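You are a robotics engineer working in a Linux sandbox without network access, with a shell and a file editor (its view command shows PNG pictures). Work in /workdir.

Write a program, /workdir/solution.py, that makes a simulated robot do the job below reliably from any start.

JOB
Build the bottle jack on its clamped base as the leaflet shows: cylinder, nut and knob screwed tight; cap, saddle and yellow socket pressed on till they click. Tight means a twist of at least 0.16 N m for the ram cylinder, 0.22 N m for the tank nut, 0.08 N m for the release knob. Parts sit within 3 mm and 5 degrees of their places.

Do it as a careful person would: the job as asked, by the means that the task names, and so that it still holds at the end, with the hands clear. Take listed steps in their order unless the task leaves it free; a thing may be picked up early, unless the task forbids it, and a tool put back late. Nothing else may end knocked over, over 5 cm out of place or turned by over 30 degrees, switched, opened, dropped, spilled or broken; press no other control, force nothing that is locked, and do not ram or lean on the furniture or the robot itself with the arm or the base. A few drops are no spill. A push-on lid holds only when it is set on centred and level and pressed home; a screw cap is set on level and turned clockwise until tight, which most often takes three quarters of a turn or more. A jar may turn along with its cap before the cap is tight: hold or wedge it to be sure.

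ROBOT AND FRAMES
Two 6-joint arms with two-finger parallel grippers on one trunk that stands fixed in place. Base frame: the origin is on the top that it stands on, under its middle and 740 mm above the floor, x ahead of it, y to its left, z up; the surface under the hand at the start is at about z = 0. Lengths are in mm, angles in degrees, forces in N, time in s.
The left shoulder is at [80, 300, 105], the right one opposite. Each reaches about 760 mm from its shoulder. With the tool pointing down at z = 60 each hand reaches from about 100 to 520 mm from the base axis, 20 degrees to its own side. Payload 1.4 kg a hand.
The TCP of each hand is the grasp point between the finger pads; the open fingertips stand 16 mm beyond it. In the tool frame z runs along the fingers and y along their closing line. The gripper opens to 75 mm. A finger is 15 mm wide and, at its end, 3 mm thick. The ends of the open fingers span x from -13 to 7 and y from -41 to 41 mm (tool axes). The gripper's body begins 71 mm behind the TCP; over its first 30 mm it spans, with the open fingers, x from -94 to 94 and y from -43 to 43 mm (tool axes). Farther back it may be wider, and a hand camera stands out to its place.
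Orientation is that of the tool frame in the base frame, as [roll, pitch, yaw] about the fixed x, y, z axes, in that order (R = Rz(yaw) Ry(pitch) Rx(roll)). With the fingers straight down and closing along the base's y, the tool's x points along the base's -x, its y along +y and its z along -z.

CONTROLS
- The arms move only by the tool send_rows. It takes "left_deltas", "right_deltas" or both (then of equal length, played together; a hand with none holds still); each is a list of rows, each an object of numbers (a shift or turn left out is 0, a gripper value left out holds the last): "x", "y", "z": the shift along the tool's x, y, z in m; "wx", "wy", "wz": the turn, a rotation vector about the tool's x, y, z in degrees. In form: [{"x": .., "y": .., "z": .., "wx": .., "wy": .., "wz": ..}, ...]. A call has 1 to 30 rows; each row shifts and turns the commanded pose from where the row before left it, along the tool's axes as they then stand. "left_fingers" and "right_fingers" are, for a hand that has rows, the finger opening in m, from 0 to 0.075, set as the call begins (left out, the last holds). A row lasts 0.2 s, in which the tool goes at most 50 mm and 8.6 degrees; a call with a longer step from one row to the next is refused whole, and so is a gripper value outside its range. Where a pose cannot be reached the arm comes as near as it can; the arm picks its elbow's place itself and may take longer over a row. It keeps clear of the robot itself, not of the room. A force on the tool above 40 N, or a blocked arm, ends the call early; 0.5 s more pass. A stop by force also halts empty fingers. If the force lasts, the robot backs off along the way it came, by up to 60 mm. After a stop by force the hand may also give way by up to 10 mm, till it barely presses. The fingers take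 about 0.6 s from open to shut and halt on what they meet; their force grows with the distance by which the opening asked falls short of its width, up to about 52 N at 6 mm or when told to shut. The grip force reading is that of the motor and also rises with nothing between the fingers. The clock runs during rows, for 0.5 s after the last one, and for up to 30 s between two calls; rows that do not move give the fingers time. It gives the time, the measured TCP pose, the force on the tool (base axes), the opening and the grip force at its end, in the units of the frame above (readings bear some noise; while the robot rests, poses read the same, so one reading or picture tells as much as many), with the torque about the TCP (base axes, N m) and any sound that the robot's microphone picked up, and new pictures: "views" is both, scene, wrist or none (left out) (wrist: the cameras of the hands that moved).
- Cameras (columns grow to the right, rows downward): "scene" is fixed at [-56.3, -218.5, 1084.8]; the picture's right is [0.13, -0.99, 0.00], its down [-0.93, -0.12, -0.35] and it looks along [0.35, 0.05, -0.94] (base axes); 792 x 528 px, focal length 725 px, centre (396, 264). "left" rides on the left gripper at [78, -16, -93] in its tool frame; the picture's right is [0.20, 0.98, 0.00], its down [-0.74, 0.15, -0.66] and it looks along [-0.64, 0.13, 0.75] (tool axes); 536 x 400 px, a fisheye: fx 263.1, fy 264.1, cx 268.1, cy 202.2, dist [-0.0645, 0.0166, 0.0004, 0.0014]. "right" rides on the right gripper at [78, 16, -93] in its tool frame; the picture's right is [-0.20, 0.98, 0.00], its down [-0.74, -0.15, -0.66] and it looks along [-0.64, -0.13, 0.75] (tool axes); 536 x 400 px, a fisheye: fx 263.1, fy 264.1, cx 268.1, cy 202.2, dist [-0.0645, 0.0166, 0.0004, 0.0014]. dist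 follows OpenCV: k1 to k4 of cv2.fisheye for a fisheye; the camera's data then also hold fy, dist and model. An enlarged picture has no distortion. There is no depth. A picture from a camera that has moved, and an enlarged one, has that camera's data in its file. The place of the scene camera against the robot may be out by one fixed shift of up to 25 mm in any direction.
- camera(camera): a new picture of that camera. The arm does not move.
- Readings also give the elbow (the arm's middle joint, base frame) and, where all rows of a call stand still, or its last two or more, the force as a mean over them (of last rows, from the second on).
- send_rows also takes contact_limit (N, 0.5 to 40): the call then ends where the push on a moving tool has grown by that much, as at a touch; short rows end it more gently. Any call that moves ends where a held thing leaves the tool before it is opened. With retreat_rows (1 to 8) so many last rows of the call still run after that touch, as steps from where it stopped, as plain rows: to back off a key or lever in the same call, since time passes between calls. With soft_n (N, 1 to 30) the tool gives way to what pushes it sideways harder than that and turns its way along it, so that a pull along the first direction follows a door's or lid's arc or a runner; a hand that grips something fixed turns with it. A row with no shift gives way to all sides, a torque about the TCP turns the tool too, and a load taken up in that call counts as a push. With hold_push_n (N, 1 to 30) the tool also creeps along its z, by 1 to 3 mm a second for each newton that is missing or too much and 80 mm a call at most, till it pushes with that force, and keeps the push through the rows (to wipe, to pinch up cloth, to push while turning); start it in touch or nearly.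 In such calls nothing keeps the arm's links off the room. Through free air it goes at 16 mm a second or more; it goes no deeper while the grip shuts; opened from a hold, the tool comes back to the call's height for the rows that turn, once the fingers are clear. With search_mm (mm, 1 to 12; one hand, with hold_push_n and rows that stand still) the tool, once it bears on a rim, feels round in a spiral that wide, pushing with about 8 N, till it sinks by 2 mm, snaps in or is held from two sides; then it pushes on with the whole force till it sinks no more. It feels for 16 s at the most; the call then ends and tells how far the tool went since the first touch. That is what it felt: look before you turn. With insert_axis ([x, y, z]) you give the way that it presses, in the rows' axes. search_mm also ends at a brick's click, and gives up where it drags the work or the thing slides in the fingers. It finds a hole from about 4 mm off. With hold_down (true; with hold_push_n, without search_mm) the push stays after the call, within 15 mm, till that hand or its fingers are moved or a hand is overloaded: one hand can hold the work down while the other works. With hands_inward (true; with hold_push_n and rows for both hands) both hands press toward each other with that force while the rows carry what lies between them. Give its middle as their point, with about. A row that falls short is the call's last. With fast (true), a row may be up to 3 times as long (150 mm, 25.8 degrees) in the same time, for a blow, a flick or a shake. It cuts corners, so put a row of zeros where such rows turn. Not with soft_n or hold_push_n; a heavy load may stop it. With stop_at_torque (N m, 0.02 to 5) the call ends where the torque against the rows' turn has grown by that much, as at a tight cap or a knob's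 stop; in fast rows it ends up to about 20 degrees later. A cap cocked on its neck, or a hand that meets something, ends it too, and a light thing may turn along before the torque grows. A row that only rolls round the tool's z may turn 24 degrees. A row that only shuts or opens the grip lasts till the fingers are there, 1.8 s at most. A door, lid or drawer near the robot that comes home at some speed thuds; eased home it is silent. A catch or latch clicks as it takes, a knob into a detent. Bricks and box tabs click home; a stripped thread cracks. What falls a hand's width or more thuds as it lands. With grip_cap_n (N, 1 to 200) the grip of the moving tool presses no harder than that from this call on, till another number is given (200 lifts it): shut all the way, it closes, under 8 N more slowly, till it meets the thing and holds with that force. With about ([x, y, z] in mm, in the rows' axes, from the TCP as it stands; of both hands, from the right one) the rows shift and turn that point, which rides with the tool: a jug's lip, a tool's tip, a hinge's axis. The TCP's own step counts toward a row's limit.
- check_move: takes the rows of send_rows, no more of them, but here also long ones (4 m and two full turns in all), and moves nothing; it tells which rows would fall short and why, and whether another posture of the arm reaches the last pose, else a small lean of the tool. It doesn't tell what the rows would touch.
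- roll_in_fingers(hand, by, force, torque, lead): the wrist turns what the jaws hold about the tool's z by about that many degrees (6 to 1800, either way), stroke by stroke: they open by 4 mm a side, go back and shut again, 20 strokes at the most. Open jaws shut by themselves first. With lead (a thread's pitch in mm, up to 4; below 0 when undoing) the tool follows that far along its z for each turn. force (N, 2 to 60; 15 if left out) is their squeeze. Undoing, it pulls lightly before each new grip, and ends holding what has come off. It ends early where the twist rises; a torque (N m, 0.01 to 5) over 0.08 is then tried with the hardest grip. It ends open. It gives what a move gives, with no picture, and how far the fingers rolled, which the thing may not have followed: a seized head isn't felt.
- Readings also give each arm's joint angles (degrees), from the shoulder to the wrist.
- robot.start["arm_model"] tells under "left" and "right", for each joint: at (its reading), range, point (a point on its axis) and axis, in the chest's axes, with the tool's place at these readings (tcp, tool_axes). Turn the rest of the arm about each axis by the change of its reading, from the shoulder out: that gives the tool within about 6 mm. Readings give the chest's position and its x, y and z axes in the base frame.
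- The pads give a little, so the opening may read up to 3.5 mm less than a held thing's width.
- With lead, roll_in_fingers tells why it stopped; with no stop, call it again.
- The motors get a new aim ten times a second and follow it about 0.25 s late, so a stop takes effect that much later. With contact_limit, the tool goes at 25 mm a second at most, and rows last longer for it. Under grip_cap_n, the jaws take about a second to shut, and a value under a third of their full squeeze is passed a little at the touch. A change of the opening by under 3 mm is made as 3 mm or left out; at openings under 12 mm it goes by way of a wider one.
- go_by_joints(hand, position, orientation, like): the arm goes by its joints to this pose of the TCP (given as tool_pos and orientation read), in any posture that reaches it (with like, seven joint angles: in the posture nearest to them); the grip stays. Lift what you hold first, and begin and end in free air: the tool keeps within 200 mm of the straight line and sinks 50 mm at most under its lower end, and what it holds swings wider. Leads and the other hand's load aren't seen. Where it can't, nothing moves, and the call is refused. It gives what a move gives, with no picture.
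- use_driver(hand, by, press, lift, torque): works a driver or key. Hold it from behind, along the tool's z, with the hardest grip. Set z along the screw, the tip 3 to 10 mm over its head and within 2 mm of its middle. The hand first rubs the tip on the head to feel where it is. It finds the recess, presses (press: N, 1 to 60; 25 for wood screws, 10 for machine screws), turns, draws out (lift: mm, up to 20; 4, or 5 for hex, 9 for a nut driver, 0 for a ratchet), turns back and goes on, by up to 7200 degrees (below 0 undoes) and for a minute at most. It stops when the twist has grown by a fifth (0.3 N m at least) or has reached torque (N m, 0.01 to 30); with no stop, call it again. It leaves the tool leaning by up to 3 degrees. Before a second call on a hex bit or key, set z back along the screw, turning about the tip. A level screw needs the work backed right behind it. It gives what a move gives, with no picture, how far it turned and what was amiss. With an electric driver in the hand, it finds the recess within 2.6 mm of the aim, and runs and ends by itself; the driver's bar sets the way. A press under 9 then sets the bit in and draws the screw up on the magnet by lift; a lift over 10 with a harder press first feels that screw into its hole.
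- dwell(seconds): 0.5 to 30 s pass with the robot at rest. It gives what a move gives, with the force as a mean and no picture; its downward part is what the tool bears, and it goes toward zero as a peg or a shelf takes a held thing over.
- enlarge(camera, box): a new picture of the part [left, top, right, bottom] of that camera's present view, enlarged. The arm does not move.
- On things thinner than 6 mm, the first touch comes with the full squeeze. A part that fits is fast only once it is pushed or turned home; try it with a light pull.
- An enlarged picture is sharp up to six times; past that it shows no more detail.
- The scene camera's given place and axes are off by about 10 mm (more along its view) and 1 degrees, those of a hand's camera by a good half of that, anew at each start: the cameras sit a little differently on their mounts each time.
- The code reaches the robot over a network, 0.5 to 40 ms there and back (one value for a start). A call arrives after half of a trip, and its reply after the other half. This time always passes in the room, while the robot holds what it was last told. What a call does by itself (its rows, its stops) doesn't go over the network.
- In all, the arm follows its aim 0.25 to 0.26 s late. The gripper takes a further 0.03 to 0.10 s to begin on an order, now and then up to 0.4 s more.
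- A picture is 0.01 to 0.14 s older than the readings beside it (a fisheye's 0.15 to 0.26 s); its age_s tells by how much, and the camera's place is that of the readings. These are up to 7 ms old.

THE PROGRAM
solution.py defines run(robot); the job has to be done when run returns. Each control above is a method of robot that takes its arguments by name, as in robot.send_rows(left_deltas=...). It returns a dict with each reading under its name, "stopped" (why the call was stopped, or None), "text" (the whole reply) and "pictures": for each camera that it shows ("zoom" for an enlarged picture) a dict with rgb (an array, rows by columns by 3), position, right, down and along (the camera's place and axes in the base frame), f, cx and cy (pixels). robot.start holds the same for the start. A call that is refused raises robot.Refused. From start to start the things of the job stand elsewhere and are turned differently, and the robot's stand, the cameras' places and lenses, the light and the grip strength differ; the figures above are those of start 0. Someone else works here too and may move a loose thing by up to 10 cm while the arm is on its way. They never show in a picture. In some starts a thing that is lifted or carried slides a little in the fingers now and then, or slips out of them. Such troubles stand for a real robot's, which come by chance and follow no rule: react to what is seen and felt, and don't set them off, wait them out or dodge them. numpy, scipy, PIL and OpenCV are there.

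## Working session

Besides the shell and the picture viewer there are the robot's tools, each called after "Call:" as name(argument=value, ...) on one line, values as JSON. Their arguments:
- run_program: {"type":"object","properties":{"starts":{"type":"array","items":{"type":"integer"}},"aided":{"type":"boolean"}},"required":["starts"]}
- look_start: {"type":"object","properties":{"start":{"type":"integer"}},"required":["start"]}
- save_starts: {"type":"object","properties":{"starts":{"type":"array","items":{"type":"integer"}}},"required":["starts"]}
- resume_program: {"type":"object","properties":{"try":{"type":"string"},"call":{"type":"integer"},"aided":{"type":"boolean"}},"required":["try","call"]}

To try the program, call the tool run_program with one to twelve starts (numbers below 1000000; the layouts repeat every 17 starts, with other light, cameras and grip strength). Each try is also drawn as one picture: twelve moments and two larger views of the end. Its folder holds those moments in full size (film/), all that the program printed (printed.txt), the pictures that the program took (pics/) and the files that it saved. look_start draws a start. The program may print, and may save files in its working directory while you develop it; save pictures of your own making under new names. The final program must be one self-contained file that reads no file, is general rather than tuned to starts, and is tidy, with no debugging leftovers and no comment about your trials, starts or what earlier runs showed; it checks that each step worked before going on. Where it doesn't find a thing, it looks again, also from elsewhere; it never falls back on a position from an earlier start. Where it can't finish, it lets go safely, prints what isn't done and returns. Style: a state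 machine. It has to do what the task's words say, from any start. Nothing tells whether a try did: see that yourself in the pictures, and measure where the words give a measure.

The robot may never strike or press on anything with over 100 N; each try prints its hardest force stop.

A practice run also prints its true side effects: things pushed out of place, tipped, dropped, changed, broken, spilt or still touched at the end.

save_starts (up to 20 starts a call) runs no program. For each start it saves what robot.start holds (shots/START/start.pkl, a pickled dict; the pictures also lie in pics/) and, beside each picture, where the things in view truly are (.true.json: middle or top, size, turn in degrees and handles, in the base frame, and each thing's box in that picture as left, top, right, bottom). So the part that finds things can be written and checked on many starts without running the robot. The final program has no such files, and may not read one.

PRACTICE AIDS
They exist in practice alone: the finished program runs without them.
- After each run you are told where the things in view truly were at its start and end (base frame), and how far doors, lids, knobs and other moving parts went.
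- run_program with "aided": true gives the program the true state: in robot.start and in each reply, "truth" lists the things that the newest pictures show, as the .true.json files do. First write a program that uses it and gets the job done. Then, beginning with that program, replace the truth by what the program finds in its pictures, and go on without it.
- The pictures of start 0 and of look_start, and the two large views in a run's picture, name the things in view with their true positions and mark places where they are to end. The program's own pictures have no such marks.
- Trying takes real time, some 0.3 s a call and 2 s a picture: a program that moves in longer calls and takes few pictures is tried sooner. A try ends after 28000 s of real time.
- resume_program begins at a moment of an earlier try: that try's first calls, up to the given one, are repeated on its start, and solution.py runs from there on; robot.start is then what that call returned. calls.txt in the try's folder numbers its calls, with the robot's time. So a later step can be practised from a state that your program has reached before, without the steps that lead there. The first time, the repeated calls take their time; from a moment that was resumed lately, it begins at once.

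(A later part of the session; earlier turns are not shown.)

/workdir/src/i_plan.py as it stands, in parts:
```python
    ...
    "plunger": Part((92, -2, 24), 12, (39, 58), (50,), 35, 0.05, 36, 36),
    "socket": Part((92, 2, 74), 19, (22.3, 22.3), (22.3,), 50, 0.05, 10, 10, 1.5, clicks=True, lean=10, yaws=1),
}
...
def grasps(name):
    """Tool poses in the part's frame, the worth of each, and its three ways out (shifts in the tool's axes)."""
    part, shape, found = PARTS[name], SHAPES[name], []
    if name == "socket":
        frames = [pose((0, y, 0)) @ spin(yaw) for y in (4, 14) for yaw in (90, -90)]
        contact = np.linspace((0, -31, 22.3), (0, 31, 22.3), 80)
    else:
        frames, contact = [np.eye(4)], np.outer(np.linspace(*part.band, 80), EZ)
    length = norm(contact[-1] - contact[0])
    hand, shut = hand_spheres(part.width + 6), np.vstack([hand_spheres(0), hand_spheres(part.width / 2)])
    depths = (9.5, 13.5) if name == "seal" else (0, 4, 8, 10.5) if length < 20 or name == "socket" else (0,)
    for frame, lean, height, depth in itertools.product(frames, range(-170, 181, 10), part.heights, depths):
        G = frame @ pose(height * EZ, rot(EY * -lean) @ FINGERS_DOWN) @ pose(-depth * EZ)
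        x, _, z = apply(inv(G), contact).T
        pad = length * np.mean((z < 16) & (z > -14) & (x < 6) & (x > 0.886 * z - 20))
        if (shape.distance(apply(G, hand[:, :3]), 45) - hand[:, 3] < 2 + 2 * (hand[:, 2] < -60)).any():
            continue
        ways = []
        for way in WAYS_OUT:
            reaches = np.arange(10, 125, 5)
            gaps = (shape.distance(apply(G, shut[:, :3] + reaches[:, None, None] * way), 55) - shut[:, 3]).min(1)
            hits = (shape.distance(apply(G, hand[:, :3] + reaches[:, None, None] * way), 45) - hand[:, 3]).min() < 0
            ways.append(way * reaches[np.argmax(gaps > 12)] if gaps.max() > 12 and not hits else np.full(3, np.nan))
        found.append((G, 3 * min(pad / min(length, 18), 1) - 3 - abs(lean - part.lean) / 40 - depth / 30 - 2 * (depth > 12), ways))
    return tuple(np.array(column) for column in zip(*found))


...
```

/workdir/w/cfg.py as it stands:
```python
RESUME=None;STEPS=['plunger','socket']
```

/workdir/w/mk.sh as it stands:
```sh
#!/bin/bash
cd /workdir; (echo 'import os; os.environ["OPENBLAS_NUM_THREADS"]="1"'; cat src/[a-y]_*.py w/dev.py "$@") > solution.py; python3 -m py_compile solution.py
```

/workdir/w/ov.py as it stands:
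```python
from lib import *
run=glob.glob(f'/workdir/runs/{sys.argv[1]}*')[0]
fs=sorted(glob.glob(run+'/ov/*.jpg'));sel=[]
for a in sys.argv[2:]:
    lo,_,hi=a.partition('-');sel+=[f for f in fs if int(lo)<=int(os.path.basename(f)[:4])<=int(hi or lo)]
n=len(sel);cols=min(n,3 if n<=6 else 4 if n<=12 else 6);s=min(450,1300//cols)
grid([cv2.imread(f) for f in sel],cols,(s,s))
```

Call:
run_program(starts=[0,6], aided=true)

```text
start 0: the program ran to its end; ended at 265 s after 171 calls; force stops 0; side effects: ja lever is still touched; picture: runs/019_start0/film.png
truly, at the start (base frame, mm): tank seal middle [282.0, -246.0, 14.0], turned -81.0 degrees; jack ram middle [345.0, 170.0, 77.0], turned -59.0 degrees; oil tank middle [410.0, 345.0, 50.0], turned -23.0 degrees; pump plunger middle [295.0, 140.0, 36.0], turned -59.0 degrees; overload valve cap middle [285.0, -39.0, 8.0], turned 4.0 degrees; release knob middle [260.0, -119.0, 17.0], turned 131.0 degrees; ram cylinder middle [442.0, -23.0, 56.0], turned 68.0 degrees; tank nut middle [113.0, 35.0, 12.0], turned -74.0 degrees; jack saddle middle [210.0, -67.0, 8.0], turned 104.0 degrees; handle socket middle [484.0, 89.0, 16.0], turned -169.0 degrees; valve stand middle [430.0, -200.0, 11.0], turned -90.0 degrees; tube rack middle [351.0, 174.0, 13.0], turned -59.0 degrees; seal rest middle [282.0, -246.0, 6.0], turned -81.0 degrees; leaflet middle [599.0, -386.0, 133.0], turned -84.0 degrees
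truly, at the end (base frame, mm): tank seal middle [282.0, -246.0, 14.0], turned -81.0 degrees; jack ram middle [345.0, 170.0, 77.0], turned -59.0 degrees; oil tank middle [410.0, 345.0, 50.0], turned -23.0 degrees; pump plunger middle [372.0, -56.0, 54.0], turned -73.0 degrees; overload valve cap middle [285.0, -39.0, 8.0], turned 4.0 degrees; release knob middle [260.0, -119.0, 17.0], turned 131.0 degrees; ram cylinder middle [442.0, -23.0, 56.0], turned 68.0 degrees; tank nut middle [113.0, 35.0, 12.0], turned -74.0 degrees; jack saddle middle [210.0, -67.0, 8.0], turned 104.0 degrees; handle socket middle [376.0, -57.0, 90.0], turned -90.0 degrees; valve stand middle [430.0, -200.0, 11.0], turned -90.0 degrees; seal rest middle [282.0, -246.0, 6.0], turned -81.0 degrees; tube rack middle [351.0, 174.0, 13.0], turned -59.0 degrees; leaflet middle [599.0, -386.0, 133.0], turned -84.0 degrees

start 6: the program ran to its end; ended at 241 s after 154 calls; force stops 0; side effects: ja lever is still touched; picture: runs/019_start6/film.png
truly, at the start (base frame, mm): tank seal middle [278.0, -222.0, 14.0], turned -68.0 degrees; jack ram middle [283.0, 209.0, 77.0], turned -90.0 degrees; oil tank middle [481.0, 207.0, 50.0], turned 62.0 degrees; pump plunger middle [225.0, 209.0, 36.0], turned -90.0 degrees; overload valve cap middle [326.0, -237.0, 11.0], turned 71.0 degrees; release knob middle [272.0, -57.0, 17.0], turned 75.0 degrees; ram cylinder middle [310.0, 372.0, 56.0], turned 106.0 degrees; tank nut middle [535.0, 337.0, 12.0], turned 135.0 degrees; jack saddle middle [512.0, 99.0, 8.0], turned 45.0 degrees; handle socket middle [174.0, 4.0, 16.0], turned -172.0 degrees; tube rack middle [290.0, 209.0, 13.0], turned -90.0 degrees; seal rest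 middle [278.0, -222.0, 6.0], turned -68.0 degrees; valve stand middle [430.0, -150.0, 11.0], turned -90.0 degrees; leaflet middle [599.0, -186.0, 133.0], turned -95.0 degrees
truly, at the end (base frame, mm): tank seal middle [278.0, -222.0, 14.0], turned -68.0 degrees; jack ram middle [283.0, 209.0, 77.0], turned -90.0 degrees; oil tank middle [481.0, 207.0, 50.0], turned 62.0 degrees; pump plunger middle [372.0, -6.0, 54.0], turned -120.0 degrees; overload valve cap middle [326.0, -237.0, 11.0], turned 71.0 degrees; release knob middle [272.0, -57.0, 17.0], turned 75.0 degrees; ram cylinder middle [310.0, 372.0, 56.0], turned 106.0 degrees; tank nut middle [535.0, 337.0, 12.0], turned 135.0 degrees; jack saddle middle [512.0, 99.0, 8.0], turned 45.0 degrees; handle socket middle [374.0, -6.0, 90.0], turned -90.0 degrees; valve stand middle [430.0, -150.0, 11.0], turned -90.0 degrees; tube rack middle [290.0, 209.0, 13.0], turned -90.0 degrees; seal rest middle [278.0, -222.0, 6.0], turned -68.0 degrees; leaflet middle [599.0, -186.0, 133.0], turned -95.0 degrees
```

```bash
cd /workdir; w/lg 019_start0 125 | cut -c1-170; w/lg 019_start6 | grep -v '>' | tail -14; cd w; python3 ov.py 019_start0 125-175
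```

```text
125 > l 3 cap=200 fingers=0.035 209.8 [-134.6 52. 139.6] tilt [35.2 19.1] F [-0.6 0.3 0.] L [0.1 -1.1 -1.5] Tz 0.01 w 34.7 0.0
126 > l 23 215.0 [-53.3 110.1 62.5] tilt [19.6 3.2] F [-4.2 1.9 -0.8] L [-0.1 -0.1 0.3] Tz -0.02 w 34.7 0.0
127 sight left socket 0.77 1.0 [0.14 -0.31 0.65 -0.11 0.52 -0.1]
128 > l 6 216.9 [-44.9 112.8 40.9] tilt [19.2 2.4] F [-4.2 2.3 -0.3] L [-0.9 -0.5 -0.7] Tz 0.01 w 34.7 0.1
129 sight left socket 0.78 1.0 [-0.17 -0.02 -0.06 -0.02 0.28 0.01]
130 > l 5 218.5 [-38.2 114. 25.7] tilt [19.5 2.5] F [-1.1 0.5 0.5] L [-1.8 -0. -3.2] Tz -0.04 w 34.7 0.0
131 > l 3 219.7 [-37.9 111.5 18.4] tilt [19.3 2.2] F [2.1 -0.5 0.4] L [-0.6 -0.1 -0.4] Tz 0.01 w 34.7 0.0
132 > l 3 220.8 [-37.4 112.3 20.9] tilt [19.4 2.3] F [-3.8 1.7 -1.] L [-0.5 -0.5 -0.3] Tz 0.04 w 34.7 0.1
133 > l 3 cap=50 fingers=0.0 222.1 [-37.1 112.4 21.] tilt [19.5 2.3] F [-0. -0.1 -0.1] L [-0.6 -0.1 -0.4] Tz -0.03 w 18.7 51.7
134 sight left socket 0.8 0.77 [-0.05 -0.29 0.56 -0.25 0.26 0.24]
135 > l 3 223.4 [-51.4 109.4 -0.6] tilt [-0.2 1.9] F [-3.9 1.8 -1.5] L [1. -0.8 2.] Tz 0.01 w 18.7 52.0
136 > l 6 225.1 [-50.8 109.9 18.6] tilt [-0.2 2.] F [-2.1 0.9 -1.4] L [0.7 -0.2 3.8] Tz -0.04 w 18.7 52.0
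137 held socket 0.8 0.77 [-0.56 0.07 -0.21 -0.02 0.03 0.]
138 > l 21 230.1 [91.8 1.4 97.] tilt [-0.1 0.2] F [-0.2 0.4 -1.3] L [0.9 -0.4 3.7] Tz -0.03 w 18.7 51.7
139 held socket 0.79 0.77 [-0.09 -0.05 0.04 -0.07 0.02 0.02]
140 jack left 0.74 0.92 [-0.31 0.5 -0.1 0.05 -0.02 -0.02]
141 > l 3 231.5 [93.3 2.6 93.6] tilt [-0.2 0.1] F [0.4 -0.3 -0.2] L [0.2 0.5 1.8] Tz 0.02 w 18.7 52.5
142 > l 3 232.7 [91.8 1.5 84.2] tilt [0.3 0.6] F [4.8 -6.1 1.6] L [0.6 0.4 7.2] Tz 0.0 w 18.7 51.9
143 held socket 0.8 0.77 [0.01 0.02 0.02 -0.01 -0.03 0.01]
144 jack left 0.76 0.86 [0.09 0.6 -0.11 0.03 -0. -0.]
145 > l 3 234.1 [92. 1.7 81.8] tilt [0.4 0.5] F [3.2 -4.1 1.] L [1.4 0.8 8.1] Tz -0.02 w 18.7 52.7
146 > l 3 235.2 [91.9 1.6 81.8] tilt [0.4 0.5] F [-1.1 0.6 -1.7] L [1.5 0.4 6.8] Tz 0.0 w 18.7 52.2
147 > l 3 236.4 [92.5 2. 81.2] tilt [0.2 0.4] F [2.4 -2.9 0.2] L [1.3 0.7 6.] Tz 0.03 w 18.7 52.4
147 entered [0.65 -0.13 6.84] [91.87 2.15 74.37]
148 > l 3 237.5 [92.4 1.8 78.2] tilt [0.3 0.5] F [3.6 -4.6 0.9] L [1.5 0.5 6.8] Tz 0.0 w 18.7 51.6
149 > l 3 238.6 [92.5 2. 76.8] tilt [0.2 0.4] F [-0.7 1. -1.4] L [1.4 0.5 6.1] Tz -0.03 w 18.7 52.0
150 > l 3 239.8 [92.5 1.9 74.8] tilt [0.3 0.5] F [3.4 -4. 0.4] L [1.3 0.3 6.2] Tz 0.03 w 18.7 52.0
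151 > l 3 240.9 [92.3 1.9 73.8] tilt [0.2 0.4] F [4.1 -5. 1.8] L [1.4 0.1 5.1] Tz -0.04 w 18.7 52.2
152 > l 3 242.1 [92.4 1.9 73.5] tilt [0. 0.3] F [2.4 -2.9 1.5] L [1.3 -0.1 3.3] Tz 0.01 w 18.7 52.0
153 > l 3 243.2 [92.6 1.9 73.4] tilt [-0.1 0.2] F [1.7 -2. 1.2] L [1.3 -0. 1.3] Tz 0.0 w 18.7 51.8
154 > l 3 244.3 [93.4 2.1 74.1] tilt [-0.3 -0.] F [2.7 -3.4 3.9] L [1.5 0.5 -0.6] Tz 0.01 w 18.7 52.1
155 > l 3 245.5 [93.5 2.4 74.] tilt [-0.5 -0.3] F [3.8 -4.6 4.6] L [1.2 0.1 -2.5] Tz -0.03 w 18.7 51.9
156 held socket 0.79 0.77 [-0.02 -0.03 -0.01 -0.07 0. -0.03]
156 stalled [1.63 0.24 -0.36] -0.0
156 SNAPSHOT socket_set 156
157 TRUTH socket 157 [375.0, -57.0, 90.0] -90.0 1 [74.0, 106.0] {}
158 > l 6 247.4 [92.8 0.7 72.6] tilt [0.1 0.4] F [-2.5 3.2 3.4] L [-6.2 8.6 -20.7] Tz 0.01 w 18.7 51.7
159 > l 4 248.7 [93.2 0.8 73.] tilt [-0.3 0.2] F [1.1 -1.4 8.2] L [-9.4 11.2 -29.6] Tz -0.01 w 18.7 52.2
160 > l 4 250.0 [93.2 0.7 73.] tilt [-0.3 0.2] F [1. -1.3 10.2] L [-11.9 14.5 -36.7] Tz 0.01 w 18.7 52.1
161 > l 4 251.4 [93.1 0.5 72.8] tilt [-0.2 0.3] F [0.4 -0.4 11.5] L [-14.4 17.8 -43.9] Tz -0.04 w 18.7 52.0
162 > l 4 252.7 [92.9 0.6 72.7] tilt [-0.1 0.3] F [-0.1 0. 13.8] L [-17.8 20.5 -50.9] Tz -0.04 w 18.7 51.6
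163 > l 4 254.1 [92.8 0.5 72.6] tilt [-0.2 0.3] F [0.5 -0.7 16.1] L [-20.8 23.6 -57.8] Tz -0.01 w 18.7 52.0
164 > l 4 255.4 [92.3 0.2 71.8] tilt [0. 0.4] F [-1.8 2.3 15.8] L [-23.5 26.9 -64.2] Tz -0.01 w 18.7 51.6
165 > l 4 256.7 [92.3 0.2 71.8] tilt [0. 0.4] F [-1. 0.7 19.3] L [-27. 30.1 -71.2] Tz -0.06 w 18.7 52.1
166 > l 4 258.1 [91.3 -0.5 70.3] tilt [0.2 0.5] F [-1.1 0.8 20.7] L [-29.7 32.6 -76.3] Tz -0.03 w 18.7 51.5
167 > l 4 259.4 [91.5 -0.4 69.9] tilt [0.1 0.4] F [-0.9 0.8 22.6] L [-33.2 36.6 -83.6] Tz 0.01 w 18.7 52.4
168 > l 4 260.8 [91.3 -0.8 69.2] tilt [0.4 0.6] F [-2.4 2.2 24.] L [-36.5 40. -89.3] Tz -0.05 w 18.7 51.8
169 > l 4 262.1 [91.5 -0.8 66.1] tilt [0.5 0.6] F [0.5 -1.2 27.2] L [-40. 44.1 -92.5] Tz -0.01 w 18.7 52.1
170 > l 4 263.4 [92. -1.1 64.9] tilt [0.2 0.5] F [-0.2 -0.3 29.2] L [-43.7 48.9 -100.2] Tz -0.07 w 18.7 51.5
171 > l 4 264.5 [93.3 2.8 72.] tilt [-0.3 -1.1] F [-0.3 0.6 2.5] L [-52.8 55.4 -121.5] Tz 0.02 w 18.7 52.4 stops so far: 1 stopped in row 3 (left hand): the arm was block
171 Traceback (most recent call last):
 File "solution.py", line 1696, in run
 snapshot(c,n);step(c,n)
 ~~~~^^^^^
 File "solution.py", line 1686, in step
 elif p.clicks: click(c,a,seat)
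 ~~~~~^^^^^^^^^^
 File "solution.py", line 1585, in click
 arm.press(tool_over(arm, seat, height_over(arm, seat)), force)
 ~~~~~~~~~^^^^^^^^^^^^^^^^^^^^^^^^^^^^^^^^^^^^^^^^^^^^^^^^^^^^^
 File "solution.py", line 939, in press
 self.send(glide(self.aim, self.aim_for(T, force), 6), **options)
 ~~~~~~~~~^^^^^^^^^^^^^^^^^^^^^^^^^^^^^^^^^^^^^^^^^^^^^^^^^^^^^^^
 File "solution.py", line 911, in send
 raise Setback(stopped)
<run_path>.Setback: stopped in row 3 (left hand): the arm was blocked; the commanded pose is now the measured one

139 held socket 0.81 0.77 [0.07 -0.01 -0.12 -0.03 0.03 -0.02]
139 stalled [0.73 1.23 0.06] -0.0
139 SNAPSHOT socket_set 139
140 TRUTH socket 140 [376.0, -6.0, 90.0] -90.0 1 [74.0, 106.0] {}
154 Traceback (most recent call last):
 File "solution.py", line 1696, in run
 snapshot(c,n);step(c,n)
 ~~~~^^^^^
 File "solution.py", line 1686, in step
 elif p.clicks: click(c,a,seat)
 ~~~~~^^^^^^^^^^
 File "solution.py", line 1586, in click
 raise Setback(f"the {arm.held} does not click")
```

View /workdir/w/t.png

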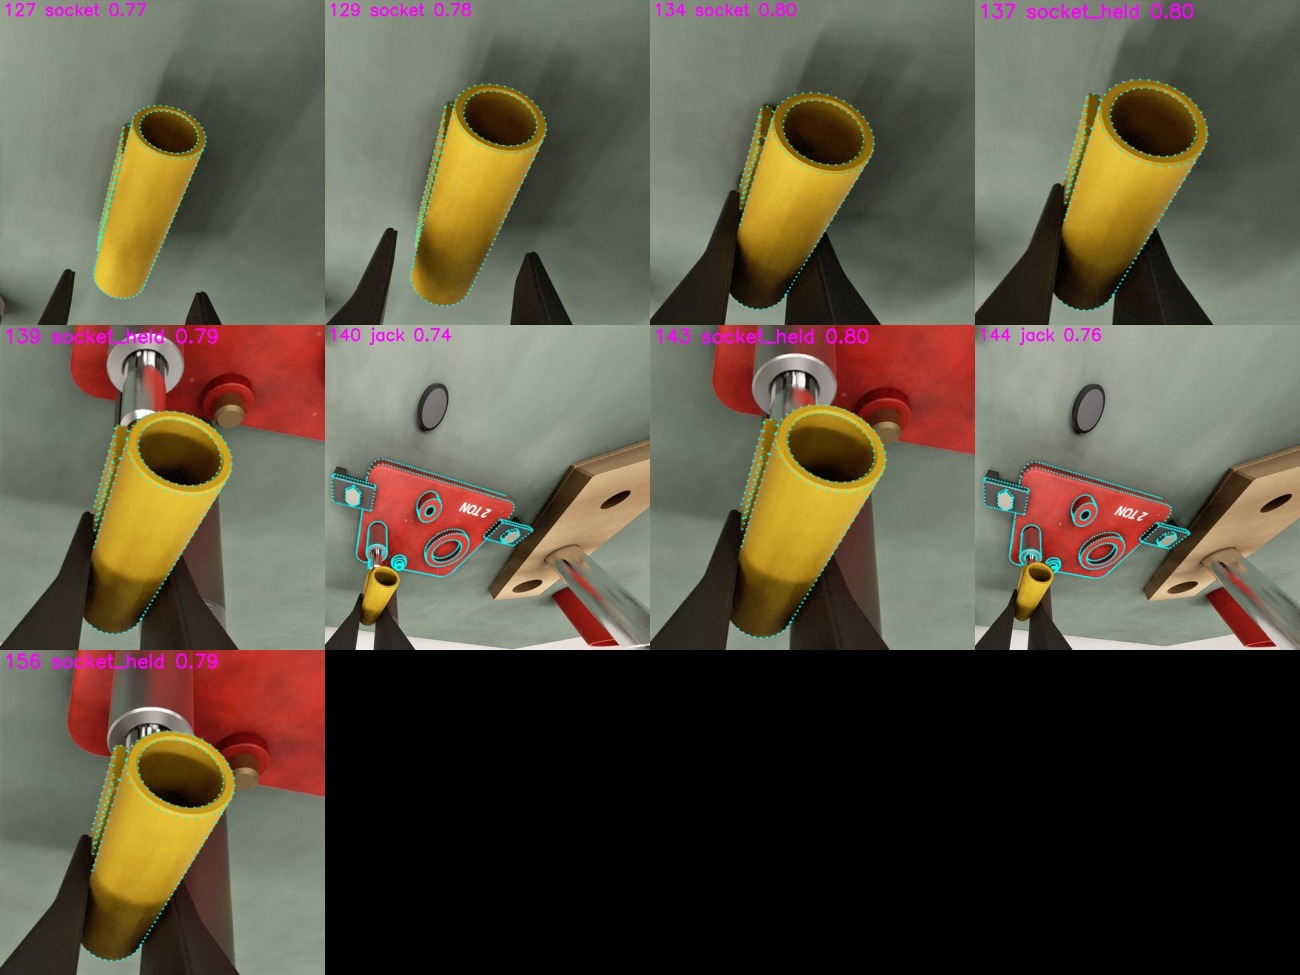

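View /workdir/runs/019_start6/film.png

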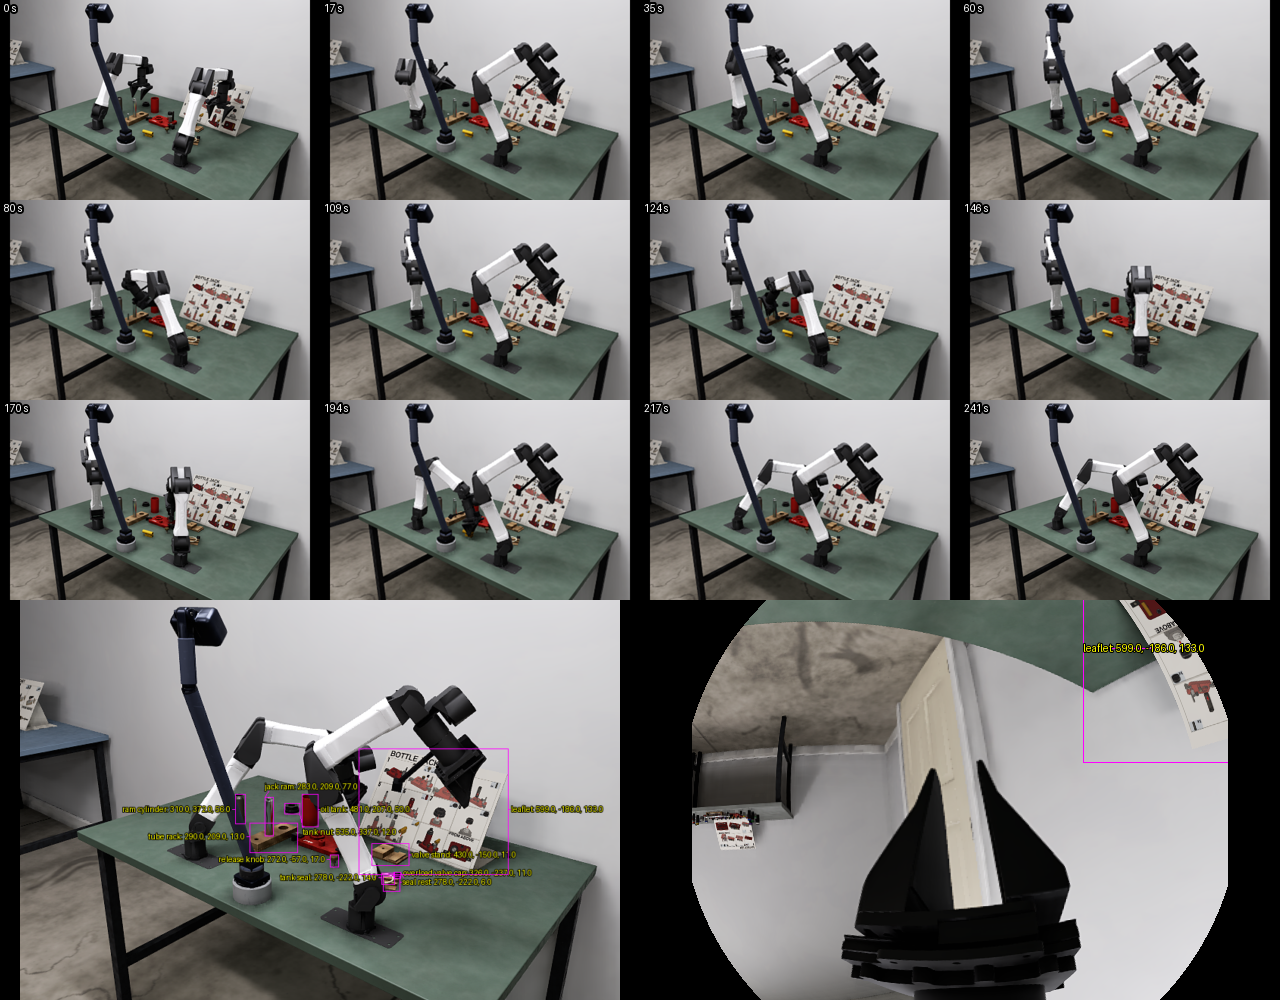

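```bash
cd /workdir; ls runs/00[2-5]*/ runs/00[2-5]*/pics | head -70; ls w/*.png; w/lg 019_start6 135 | cut -c1-150 | head -24
```

```text
runs/002_start1/:
pics

runs/002_start1/pics:
000_left.json
000_left.png
000_right.json
000_right.png
000_scene.json
000_scene.png

runs/003_start0/:
calls.txt
film
film.png
pics
printed.txt
solution.py

runs/003_start0/pics:
000_left.json
000_left.png
000_right.json
000_right.png
000_scene.json
000_scene.png

runs/004_start0/:
calls.txt
film
film.png
pics
printed.txt
solution.py
z_a.png
z_b.png
z_base.png
z_c.png
z_cyl.png
z_d.png
z_nut.png
z_rack.png
z_seal.png
z_small.png
z_sock.png

runs/004_start0/pics:
000_left.json
000_left.png
000_right.json
000_right.png
000_scene.json
000_scene.png
002_scene.json
002_scene.png
003_zoom.json
003_zoom.png
004_zoom.json
004_zoom.png
005_zoom.json
005_zoom.png
006_zoom.json
006_zoom.png
007_zoom.json
007_zoom.png
008_zoom.json
008_zoom.png
009_zoom.json
009_zoom.png
010_zoom.json
w/leaf.png
w/m0.png
w/m1.png
w/m2.png
w/m3.png
w/m4.png
w/parts.png
w/t.png
w/t2.png
135 > l 3 218.6 [91.6 1.7 73.8] tilt [0.2 0.4] F [3.2 -3.2 2.2] L [1.5 -0.4 2.2] Tz -0.02 w 18.6 46.3
136 > l 3 219.7 [91.9 2.1 74.4] tilt [-0. 0.1] F [3.5 -3.2 3.7] L [1.2 -0.4 0.3] Tz -0.04 w 18.6 45.7
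137 > l 3 220.9 [92.8 3.1 74.3] tilt [-0.4 -0.3] F [3. -3.2 3.9] L [0.3 0.2 -1.7] Tz 0.01 w 18.6 45.6
138 > l 3 222.0 [92.9 3.2 74.4] tilt [-0.5 -0.4] F [3.2 -3.3 4.7] L [0.5 0. -3.6] Tz -0.02 w 18.6 46.3
139 held socket 0.81 0.77 [0.07 -0.01 -0.12 -0.03 0.03 -0.02]
139 stalled [0.73 1.23 0.06] -0.0
139 SNAPSHOT socket_set 139
140 TRUTH socket 140 [376.0, -6.0, 90.0] -90.0 1 [74.0, 106.0] {}
141 > l 6 223.9 [91.9 1.1 73.3] tilt [-0.2 0.] F [-2.1 2.8 4.6] L [-6.1 5.3 -17.7] Tz 0.0 w 18.6 46.1
142 > l 4 225.2 [91.7 1.3 73.5] tilt [-0. 0.] F [-1. 0.5 7.3] L [-9.3 7.1 -25.] Tz 0.06 w 18.6 45.8
143 > l 4 226.5 [92.2 1.2 73.5] tilt [-0.1 -0.] F [0.1 0.7 10.] L [-11.5 10.1 -31.] Tz -0.07 w 18.6 46.0
144 > l 4 227.8 [92.3 0.9 73.3] tilt [-0. 0.1] F [-2. 2. 11.3] L [-14.3 12.4 -37.1] Tz -0.04 w 18.6 45.7
145 > l 4 229.2 [92.3 1.2 73.5] tilt [-0.1 -0.] F [-0.6 1.5 12.9] L [-17.4 14.7 -43.7] Tz -0.01 w 18.6 46.1
146 > l 4 230.5 [92.4 1.1 73.7] tilt [-0.1 -0.] F [-0.7 0.4 15.8] L [-20.5 16.7 -49.4] Tz 0.01 w 18.6 46.3
147 > l 4 231.8 [92.6 1. 73.3] tilt [-0.1 0.] F [-1.5 1.2 16.6] L [-23.2 19.5 -54.8] Tz 0.01 w 18.6 46.0
148 > l 4 233.2 [92.3 1.1 73.5] tilt [0.1 0.2] F [-1.1 1. 19.2] L [-25.8 22.4 -60.9] Tz 0.0 w 18.6 46.4
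149 > l 4 234.5 [91.3 0.6 72.7] tilt [0.2 0.2] F [-0.5 -0.5 21.8] L [-28.9 23.3 -65.3] Tz 0.03 w 18.6 45.8
150 > l 4 235.8 [90.6 0.2 71.7] tilt [0.3 0.1] F [-0.7 0.5 22.8] L [-31.1 26. -70.7] Tz -0.01 w 18.6 45.8
151 > l 4 237.1 [90.5 0.3 71.] tilt [0.5 0.3] F [-0.2 -0. 25.8] L [-35.2 27.9 -76.1] Tz 0.05 w 18.6 46.2
152 > l 4 238.5 [90.1 -0.1 67.8] tilt [0.6 0.4] F [0.2 -0.2 27.1] L [-37.6 31.1 -78.8] Tz 0.01 w 18.6 46.3
153 > l 4 239.8 [90.4 -0.4 67.7] tilt [0.4 0.3] F [0.1 -0.5 29.6] L [-41.2 34.4 -86.8] Tz 0.01 w 18.6 45.5
154 > l 4 241.1 [90.7 -0.8 67.6] tilt [0.5 0.4] F [-0.8 1.1 31.2] L [-44.2 37.4 -91.7] Tz 0.0 w 18.6 46.2
154 Traceback (most recent call last):
 File "solution.py", line 1696, in run
```

View /workdir/w/leaf.png

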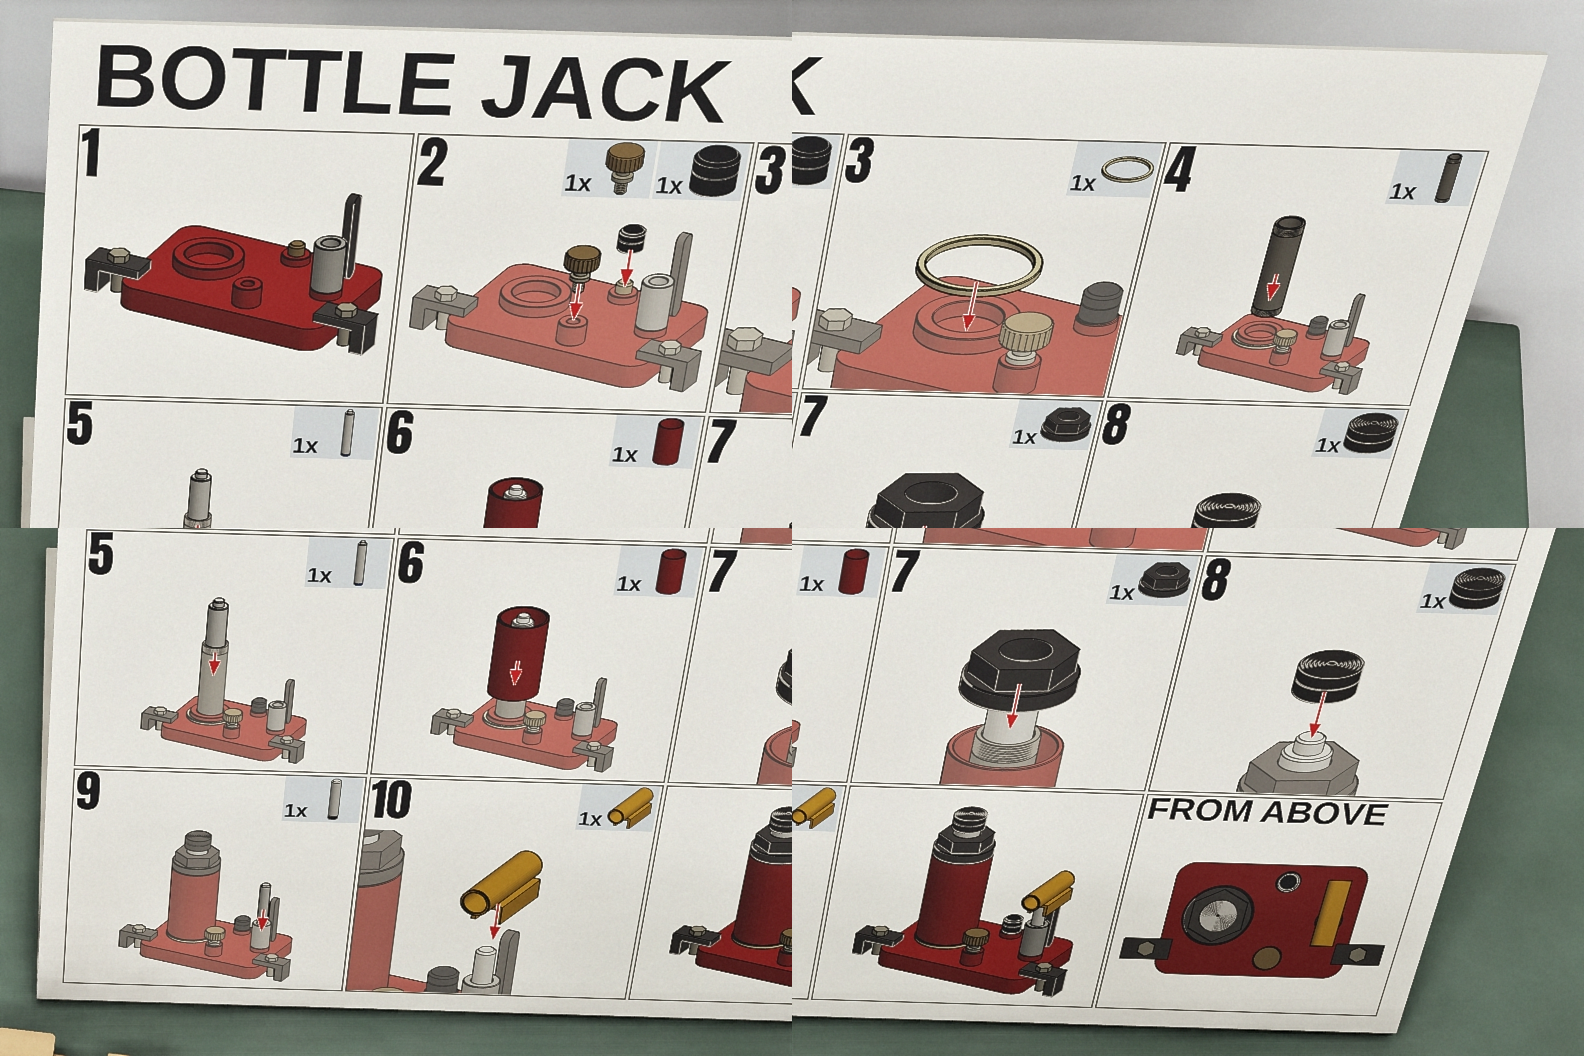

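```bash
cd /workdir; cat runs/005_start0/solution.py | tail -25; ls runs/005_start0
```

```text
def run(robot):
    def s(tag,rows,**k):
        t=time.time()
        r=robot.send_rows(right_deltas=rows,**k)
        print(tag,r['t'],r['right_tool_pos'],r['right_orientation'],r['right_ft_force'],r['right_wrist_torque'],r['right_joint angles'],r['stopped'],round(time.time()-t,2))
        return r
    s('z',[{}]);s('z',[{}])
    s('mv',[{'x':0.025,'y':-0.02}]*3)
    for i in range(3): s('z',[{}])
    for i in range(10): s('y+1',[{'y':0.001}])
    for i in range(10): s('y-1',[{'y':-0.001}])
    for i in range(10): s('x+1',[{'x':0.001}])
    for i in range(10): s('x-1',[{'x':-0.001}])
    for i in range(10): s('z+1',[{'z':0.001}])
    for i in range(10): s('z-1',[{'z':-0.001}])
    for i in range(5): s('wz+1',[{'wz':1}])
    for i in range(5): s('wz-1',[{'wz':-1}])
    r=robot.dwell(seconds=5);print(r['text']);print(r.keys())
    for b in ([0,0,536,400],[168,125,368,275],[300,20,500,170],[223,167,313,233]):
        t=time.time()
        r=robot.enlarge(camera='right',box=b)
        print(r['text'],{k:(v if k!='rgb' else v.shape) for k,v in r['pictures']['zoom'].items()},time.time()-t)
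    t=time.time()
    r=robot.camera(camera='right');print({k:(v if k!='rgb' else v.shape) for k,v in r['pictures']['right'].items()},time.time()-t,r['taken'])
    print(robot.check_move(right_deltas=[{'z':-0.1}]))
calls.txt
film
film.png
pics
printed.txt
solution.py
```

```bash
cd /workdir/w; cat > a6.py <<'E'
from lib import *
im=cv2.imread('leaf.png')
src=np.float32([(1147,795),(1443,803),(1375,1016),(1095,1007)])
H=cv2.getPerspectiveTransform(src,np.float32([(0,0),(1000,0),(1000,900),(0,900)]))
a=cv2.warpPerspective(im,H,(1000,900),flags=cv2.INTER_CUBIC)[200:800]
b=cv2.resize(im[850:1000,960:1110],(600,600),interpolation=cv2.INTER_CUBIC)
cv2.imwrite('t.png',np.hstack([a,b]))
f=a.astype(float)
yel=(f[...,2]>120)&(f[...,1]>80)&(f[...,0]<60);red=(f[...,2]>70)&(f[...,1]<45)
for m in (yel,red):
    n,l,st,c=cv2.connectedComponentsWithStats(m.astype(np.uint8));k=np.argsort(-st[1:,4])[:2]+1;print(st[k],c[k])
E
python3 a6.py
```

```text
[[  701   126    72   274 17530]
 [  770   398     2     2     2]] [[738.08 262.3 ]
 [770.5  398.5 ]]
[[   170     66    655    473 201799]
 [   739    401     32      2     33]] [[502.51 303.41]
 [754.58 401.42]]
```

View /workdir/w/t.png

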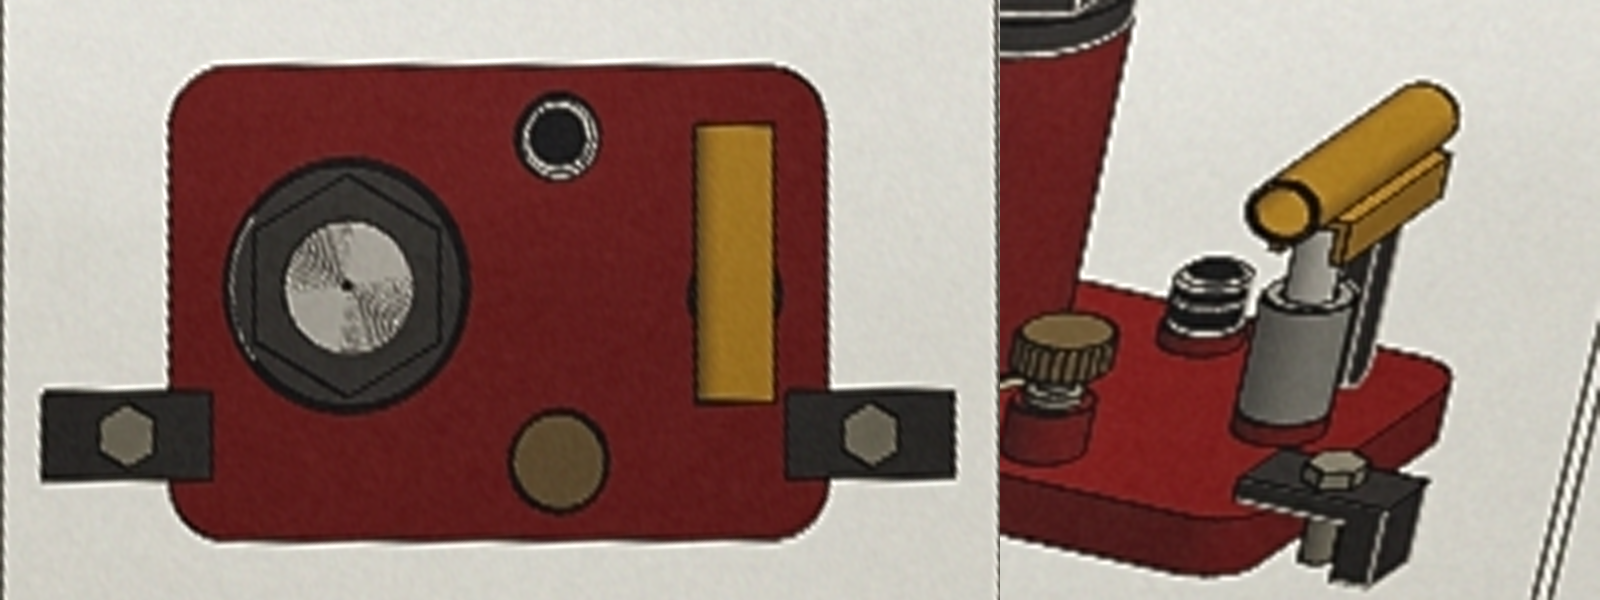

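```bash
cd /workdir; sed -i 's/Part((92, 2, 74)/Part((92, 5, 74)/; s/for y in (4, 14) for yaw/for y in (2, 10) for yaw/' src/i_plan.py; w/lg 019_start6 | grep SNAP; echo "RESUME='/workdir/runs/019_start6/state_socket.pkl';STEPS=['plunger','socket']" > w/cfg.py; w/mk.sh w/exp4.py w/cfg.py; w/lg 019_start6 | grep -v '>' | grep -A14 'PLAN plunger'
```

```text
44 SNAPSHOT plunger 44
96 SNAPSHOT plunger_set 96
103 SNAPSHOT socket 103
139 SNAPSHOT socket_set 139
46 PLAN plunger right -2.5 40.0 56.13 0
50 sight right plunger 0.66 0.65 [-0.17 -0.04 -0.16 0.1 0.16 -0.04]
52 sight right plunger 0.69 0.65 [-1.19 0.29 0.14 -0.05 0.05 0.09]
56 sight right plunger 0.6 0.38 [1.71 0.46 0.55 -0.33 0.1 -0.04]
63 held plunger 0.69 0.74 [-0.96 -0.47 0.04 0.19 0.03 0.06]
65 held plunger 0.7 0.74 [-0.01 -0.12 0.09 0.1 -0.44 0.01]
66 jack right 0.74 0.96 [0.65 -0.32 -0.48 0.13 0.09 0.15]
69 held plunger 0.71 0.74 [-0.09 -0.09 0.07 -0.07 0. 0.]
70 jack right 0.74 0.97 [0.33 -0.06 -0.38 0.08 0.07 0.1]
82 entered [-0.43 0.06 34.97] [91.99 -2.26 23.99]
84 held plunger 0.63 0.52 [0.13 -0.04 -0.02 -0.15 -0.11 -0.]
84 stalled [-1.18 0.63 34.92] -0.0
96 held plunger 0.36 0.57 [-5.6 -5.16 0.41 -2.98 3.17 0.05]
96 stalled [-0.6 -0.56 0.9] -0.0
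96 SNAPSHOT plunger_set 96
```

Call:
resume_program(try="019_start6", call=103, aided=true)

```text
start 6: the program ran to its end; ended at 263 s after 59 calls; force stops 0; side effects: ja lever is still touched; picture: runs/020_start6/film.png
truly, at the start (base frame, mm): tank seal middle [278.0, -222.0, 14.0], turned -68.0 degrees; jack ram middle [283.0, 209.0, 77.0], turned -90.0 degrees; oil tank middle [481.0, 207.0, 50.0], turned 62.0 degrees; pump plunger middle [225.0, 209.0, 36.0], turned -90.0 degrees; overload valve cap middle [326.0, -237.0, 11.0], turned 71.0 degrees; release knob middle [272.0, -57.0, 17.0], turned 75.0 degrees; ram cylinder middle [310.0, 372.0, 56.0], turned 106.0 degrees; tank nut middle [535.0, 337.0, 12.0], turned 135.0 degrees; jack saddle middle [512.0, 99.0, 8.0], turned 45.0 degrees; handle socket middle [174.0, 4.0, 16.0], turned -172.0 degrees; tube rack middle [290.0, 209.0, 13.0], turned -90.0 degrees; seal rest middle [278.0, -222.0, 6.0], turned -68.0 degrees; valve stand middle [430.0, -150.0, 11.0], turned -90.0 degrees; leaflet middle [599.0, -186.0, 133.0], turned -95.0 degrees
truly, at the end (base frame, mm): tank seal middle [278.0, -222.0, 14.0], turned -68.0 degrees; jack ram middle [283.0, 209.0, 77.0], turned -90.0 degrees; oil tank middle [481.0, 207.0, 50.0], turned 62.0 degrees; pump plunger middle [372.0, -6.0, 54.0], turned -120.0 degrees; overload valve cap middle [326.0, -237.0, 11.0], turned 71.0 degrees; release knob middle [272.0, -57.0, 17.0], turned 75.0 degrees; ram cylinder middle [310.0, 372.0, 56.0], turned 106.0 degrees; tank nut middle [535.0, 337.0, 12.0], turned 135.0 degrees; jack saddle middle [512.0, 99.0, 8.0], turned 45.0 degrees; handle socket middle [378.0, -6.0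, 97.0], turned -90.0 degrees; valve stand middle [430.0, -150.0, 11.0], turned -90.0 degrees; tube rack middle [290.0, 209.0, 13.0], turned -90.0 degrees; seal rest middle [278.0, -222.0, 6.0], turned -68.0 degrees; leaflet middle [599.0, -186.0, 133.0], turned -95.0 degrees
```

```bash
cd /workdir; w/lg 020_start6 126 | cut -c1-150 | head -40
```

```text
126 > l 3 207.7 [91.6 5.4 86.2] tilt [-0. 0.2] F [2.4 -2.4 0.6] L [0.8 -1.1 3.2] Tz -0.02 w 18.6 45.8
127 > l 3 208.8 [91.7 5.1 86.3] tilt [-0. 0.2] F [-0.7 1.2 -1.2] L [1. -1.3 3.1] Tz -0.01 w 18.6 45.6
128 > l 3 210.0 [92.8 4.5 86.2] tilt [-0.1 0.1] F [-0.8 1.7 -1.7] L [1.3 -1.1 3.2] Tz -0.03 w 18.6 45.5
129 > l 3 211.1 [93. 4.7 85.8] tilt [-0.1 0.1] F [1.8 -1.2 0.5] L [1.3 -0.6 2.3] Tz 0.03 w 18.6 45.6
130 > l 3 212.2 [92.5 4.9 82.9] tilt [0.1 0.1] F [3.7 -3.7 1.6] L [1.1 -0.6 3.9] Tz -0.02 w 18.6 46.3
131 > l 3 213.4 [92.4 4.9 82.5] tilt [0.1 0.1] F [2.6 -2.5 1.4] L [0.9 -0.7 3.] Tz -0.01 w 18.6 46.5
132 > l 3 214.5 [92.6 4.7 82.1] tilt [-0. 0.1] F [3.1 -2.8 2.2] L [0.8 -0.9 2.1] Tz -0.04 w 18.6 46.4
133 > l 3 215.6 [92.6 4.7 81.9] tilt [-0.1 0.] F [2.6 -2.5 2.] L [0.9 -0.8 1.] Tz -0.01 w 18.6 45.7
134 > l 3 216.8 [92.7 5.2 82.1] tilt [-0.2 -0.2] F [3.8 -3.3 3.6] L [0.9 -0.7 0.2] Tz -0.04 w 18.6 46.1
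134 entered [0.16 0.49 7.81] [92.49 4.76 74.32]
135 > l 3 217.9 [92.6 5.2 81.8] tilt [-0.4 -0.4] F [2.7 -2.4 3.1] L [1. -0.8 -2.2] Tz -0.04 w 18.6 45.7
136 > l 3 219.0 [92.5 5.2 81.5] tilt [-0.5 -0.5] F [3. -2.6 4.2] L [1.2 -0.8 -4.2] Tz 0.01 w 18.6 45.8
137 held socket 0.81 0.75 [0.08 -0.01 -0.12 0.02 0.02 0.01]
137 stalled [0.05 0.53 7.03] -0.0
138 > l 27 225.1 [91.9 5. 80.3] tilt [0.3 0.1] F [-1.6 2.1 0.4] L [-2.8 1.4 -6.1] Tz 0.0 w 18.6 45.7
139 > l 4 226.4 [92.3 4.8 80.6] tilt [0.3 -0.1] F [-1.4 2.1 -1.2] L [0.5 -0.4 1.3] Tz 0.0 w 18.6 46.5
140 > l 3 227.5 [92.3 4.8 80.6] tilt [0.3 -0.1] F [0.5 -0.4 1.] L [0.4 -0.5 -0.8] Tz 0.0 w 18.6 46.0
141 > l 3 228.7 [92.5 5.1 81.2] tilt [0.1 -0.3] F [2.7 -2.2 3.1] L [0.5 -0.5 -2.8] Tz 0.0 w 18.6 45.7
142 > l 3 229.8 [92.5 5.2 81.2] tilt [-0.1 -0.5] F [2.8 -2.9 4.] L [0.7 -0.6 -5.] Tz 0.02 w 18.6 46.2
143 held socket 0.81 0.75 [-0. 0.01 0. 0.04 0. 0.]
143 stalled [0.02 0.41 6.92] -0.0
144 > l 27 235.8 [92. 4.8 80.1] tilt [0.4 -0.1] F [-1.6 1.9 0.7] L [-2.7 1.4 -6.1] Tz 0.0 w 18.6 46.2
145 > l 4 237.2 [92.2 4.9 80.5] tilt [0.4 -0.1] F [-2.4 2.4 -1.7] L [0.2 -0.7 1.3] Tz 0.01 w 18.6 45.8
146 > l 3 238.3 [92.5 5.4 81.] tilt [0.3 -0.3] F [2.9 -2.9 2.8] L [-0. -0.8 -0.7] Tz 0.01 w 18.6 45.9
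147 > l 3 239.4 [92.3 5.1 80.3] tilt [0.3 -0.2] F [-0.3 -0.1 2.2] L [0.1 -0.7 -2.9] Tz -0.01 w 18.6 46.1
148 > l 3 240.6 [92.5 5.5 81.1] tilt [0.1 -0.4] F [2.5 -2.7 4.] L [0.2 -0.8 -4.8] Tz -0.02 w 18.6 46.2
149 held socket 0.81 0.75 [0. 0. 0. 0.03 -0.01 0.]
149 stalled [0.01 0.72 6.75] -0.0
150 > l 27 246.6 [92.8 4.3 80.] tilt [0.4 0.2] F [-0.3 0.7 1.4] L [-2.6 2. -6.1] Tz 0.02 w 18.6 45.9
151 > l 4 247.9 [93.1 4.4 80.5] tilt [0.2 0.1] F [3. -2.8 1.4] L [0.6 0. 1.2] Tz 0.01 w 18.6 45.7
152 > l 3 249.1 [93.1 4.9 81.2] tilt [0.1 -0.1] F [2.8 -3. 3.2] L [0.6 -0.1 -0.8] Tz -0.03 w 18.6 46.2
153 > l 3 250.2 [93.2 4.7 81.] tilt [-0.1 -0.2] F [2.4 -2.9 3.1] L [0.7 -0.3 -3.] Tz 0.02 w 18.6 46.1
154 > l 3 251.3 [93.1 5. 80.9] tilt [-0.2 -0.4] F [2.2 -2.4 3.7] L [0.8 -0.4 -5.] Tz 0.01 w 18.6 45.6
155 > l 3 252.4 [93.2 5.1 80.9] tilt [-0.4 -0.6] F [2.2 -2.8 4.8] L [0.9 -0.4 -7.1] Tz 0.01 w 18.6 45.4
156 held socket 0.81 0.75 [0. 0.01 -0. 0.02 0. 0.01]
156 stalled [0.66 0.33 6.62] -0.0
157 > l 27 258.5 [92.8 4.4 79.9] tilt [0. 0.] F [-1.7 1.8 1.1] L [-2.4 2. -6.3] Tz 0.02 w 18.6 46.1
158 > l 4 259.8 [92.8 4.6 80.3] tilt [0. 0.] F [-1. 1.1 -1.] L [0.7 -0.1 1.3] Tz 0.03 w 18.6 46.2
159 > l 3 260.9 [92.8 4.6 80.3] tilt [0. 0.] F [0.4 -0.4 0.6] L [0.8 -0.1 -0.7] Tz 0.02 w 18.6 46.3
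160 > l 3 262.1 [92.8 4.6 80.2] tilt [0. 0.] F [0.8 -1.6 2.2] L [0.7 -0. -2.6] Tz -0.02 w 18.6 46.3
```

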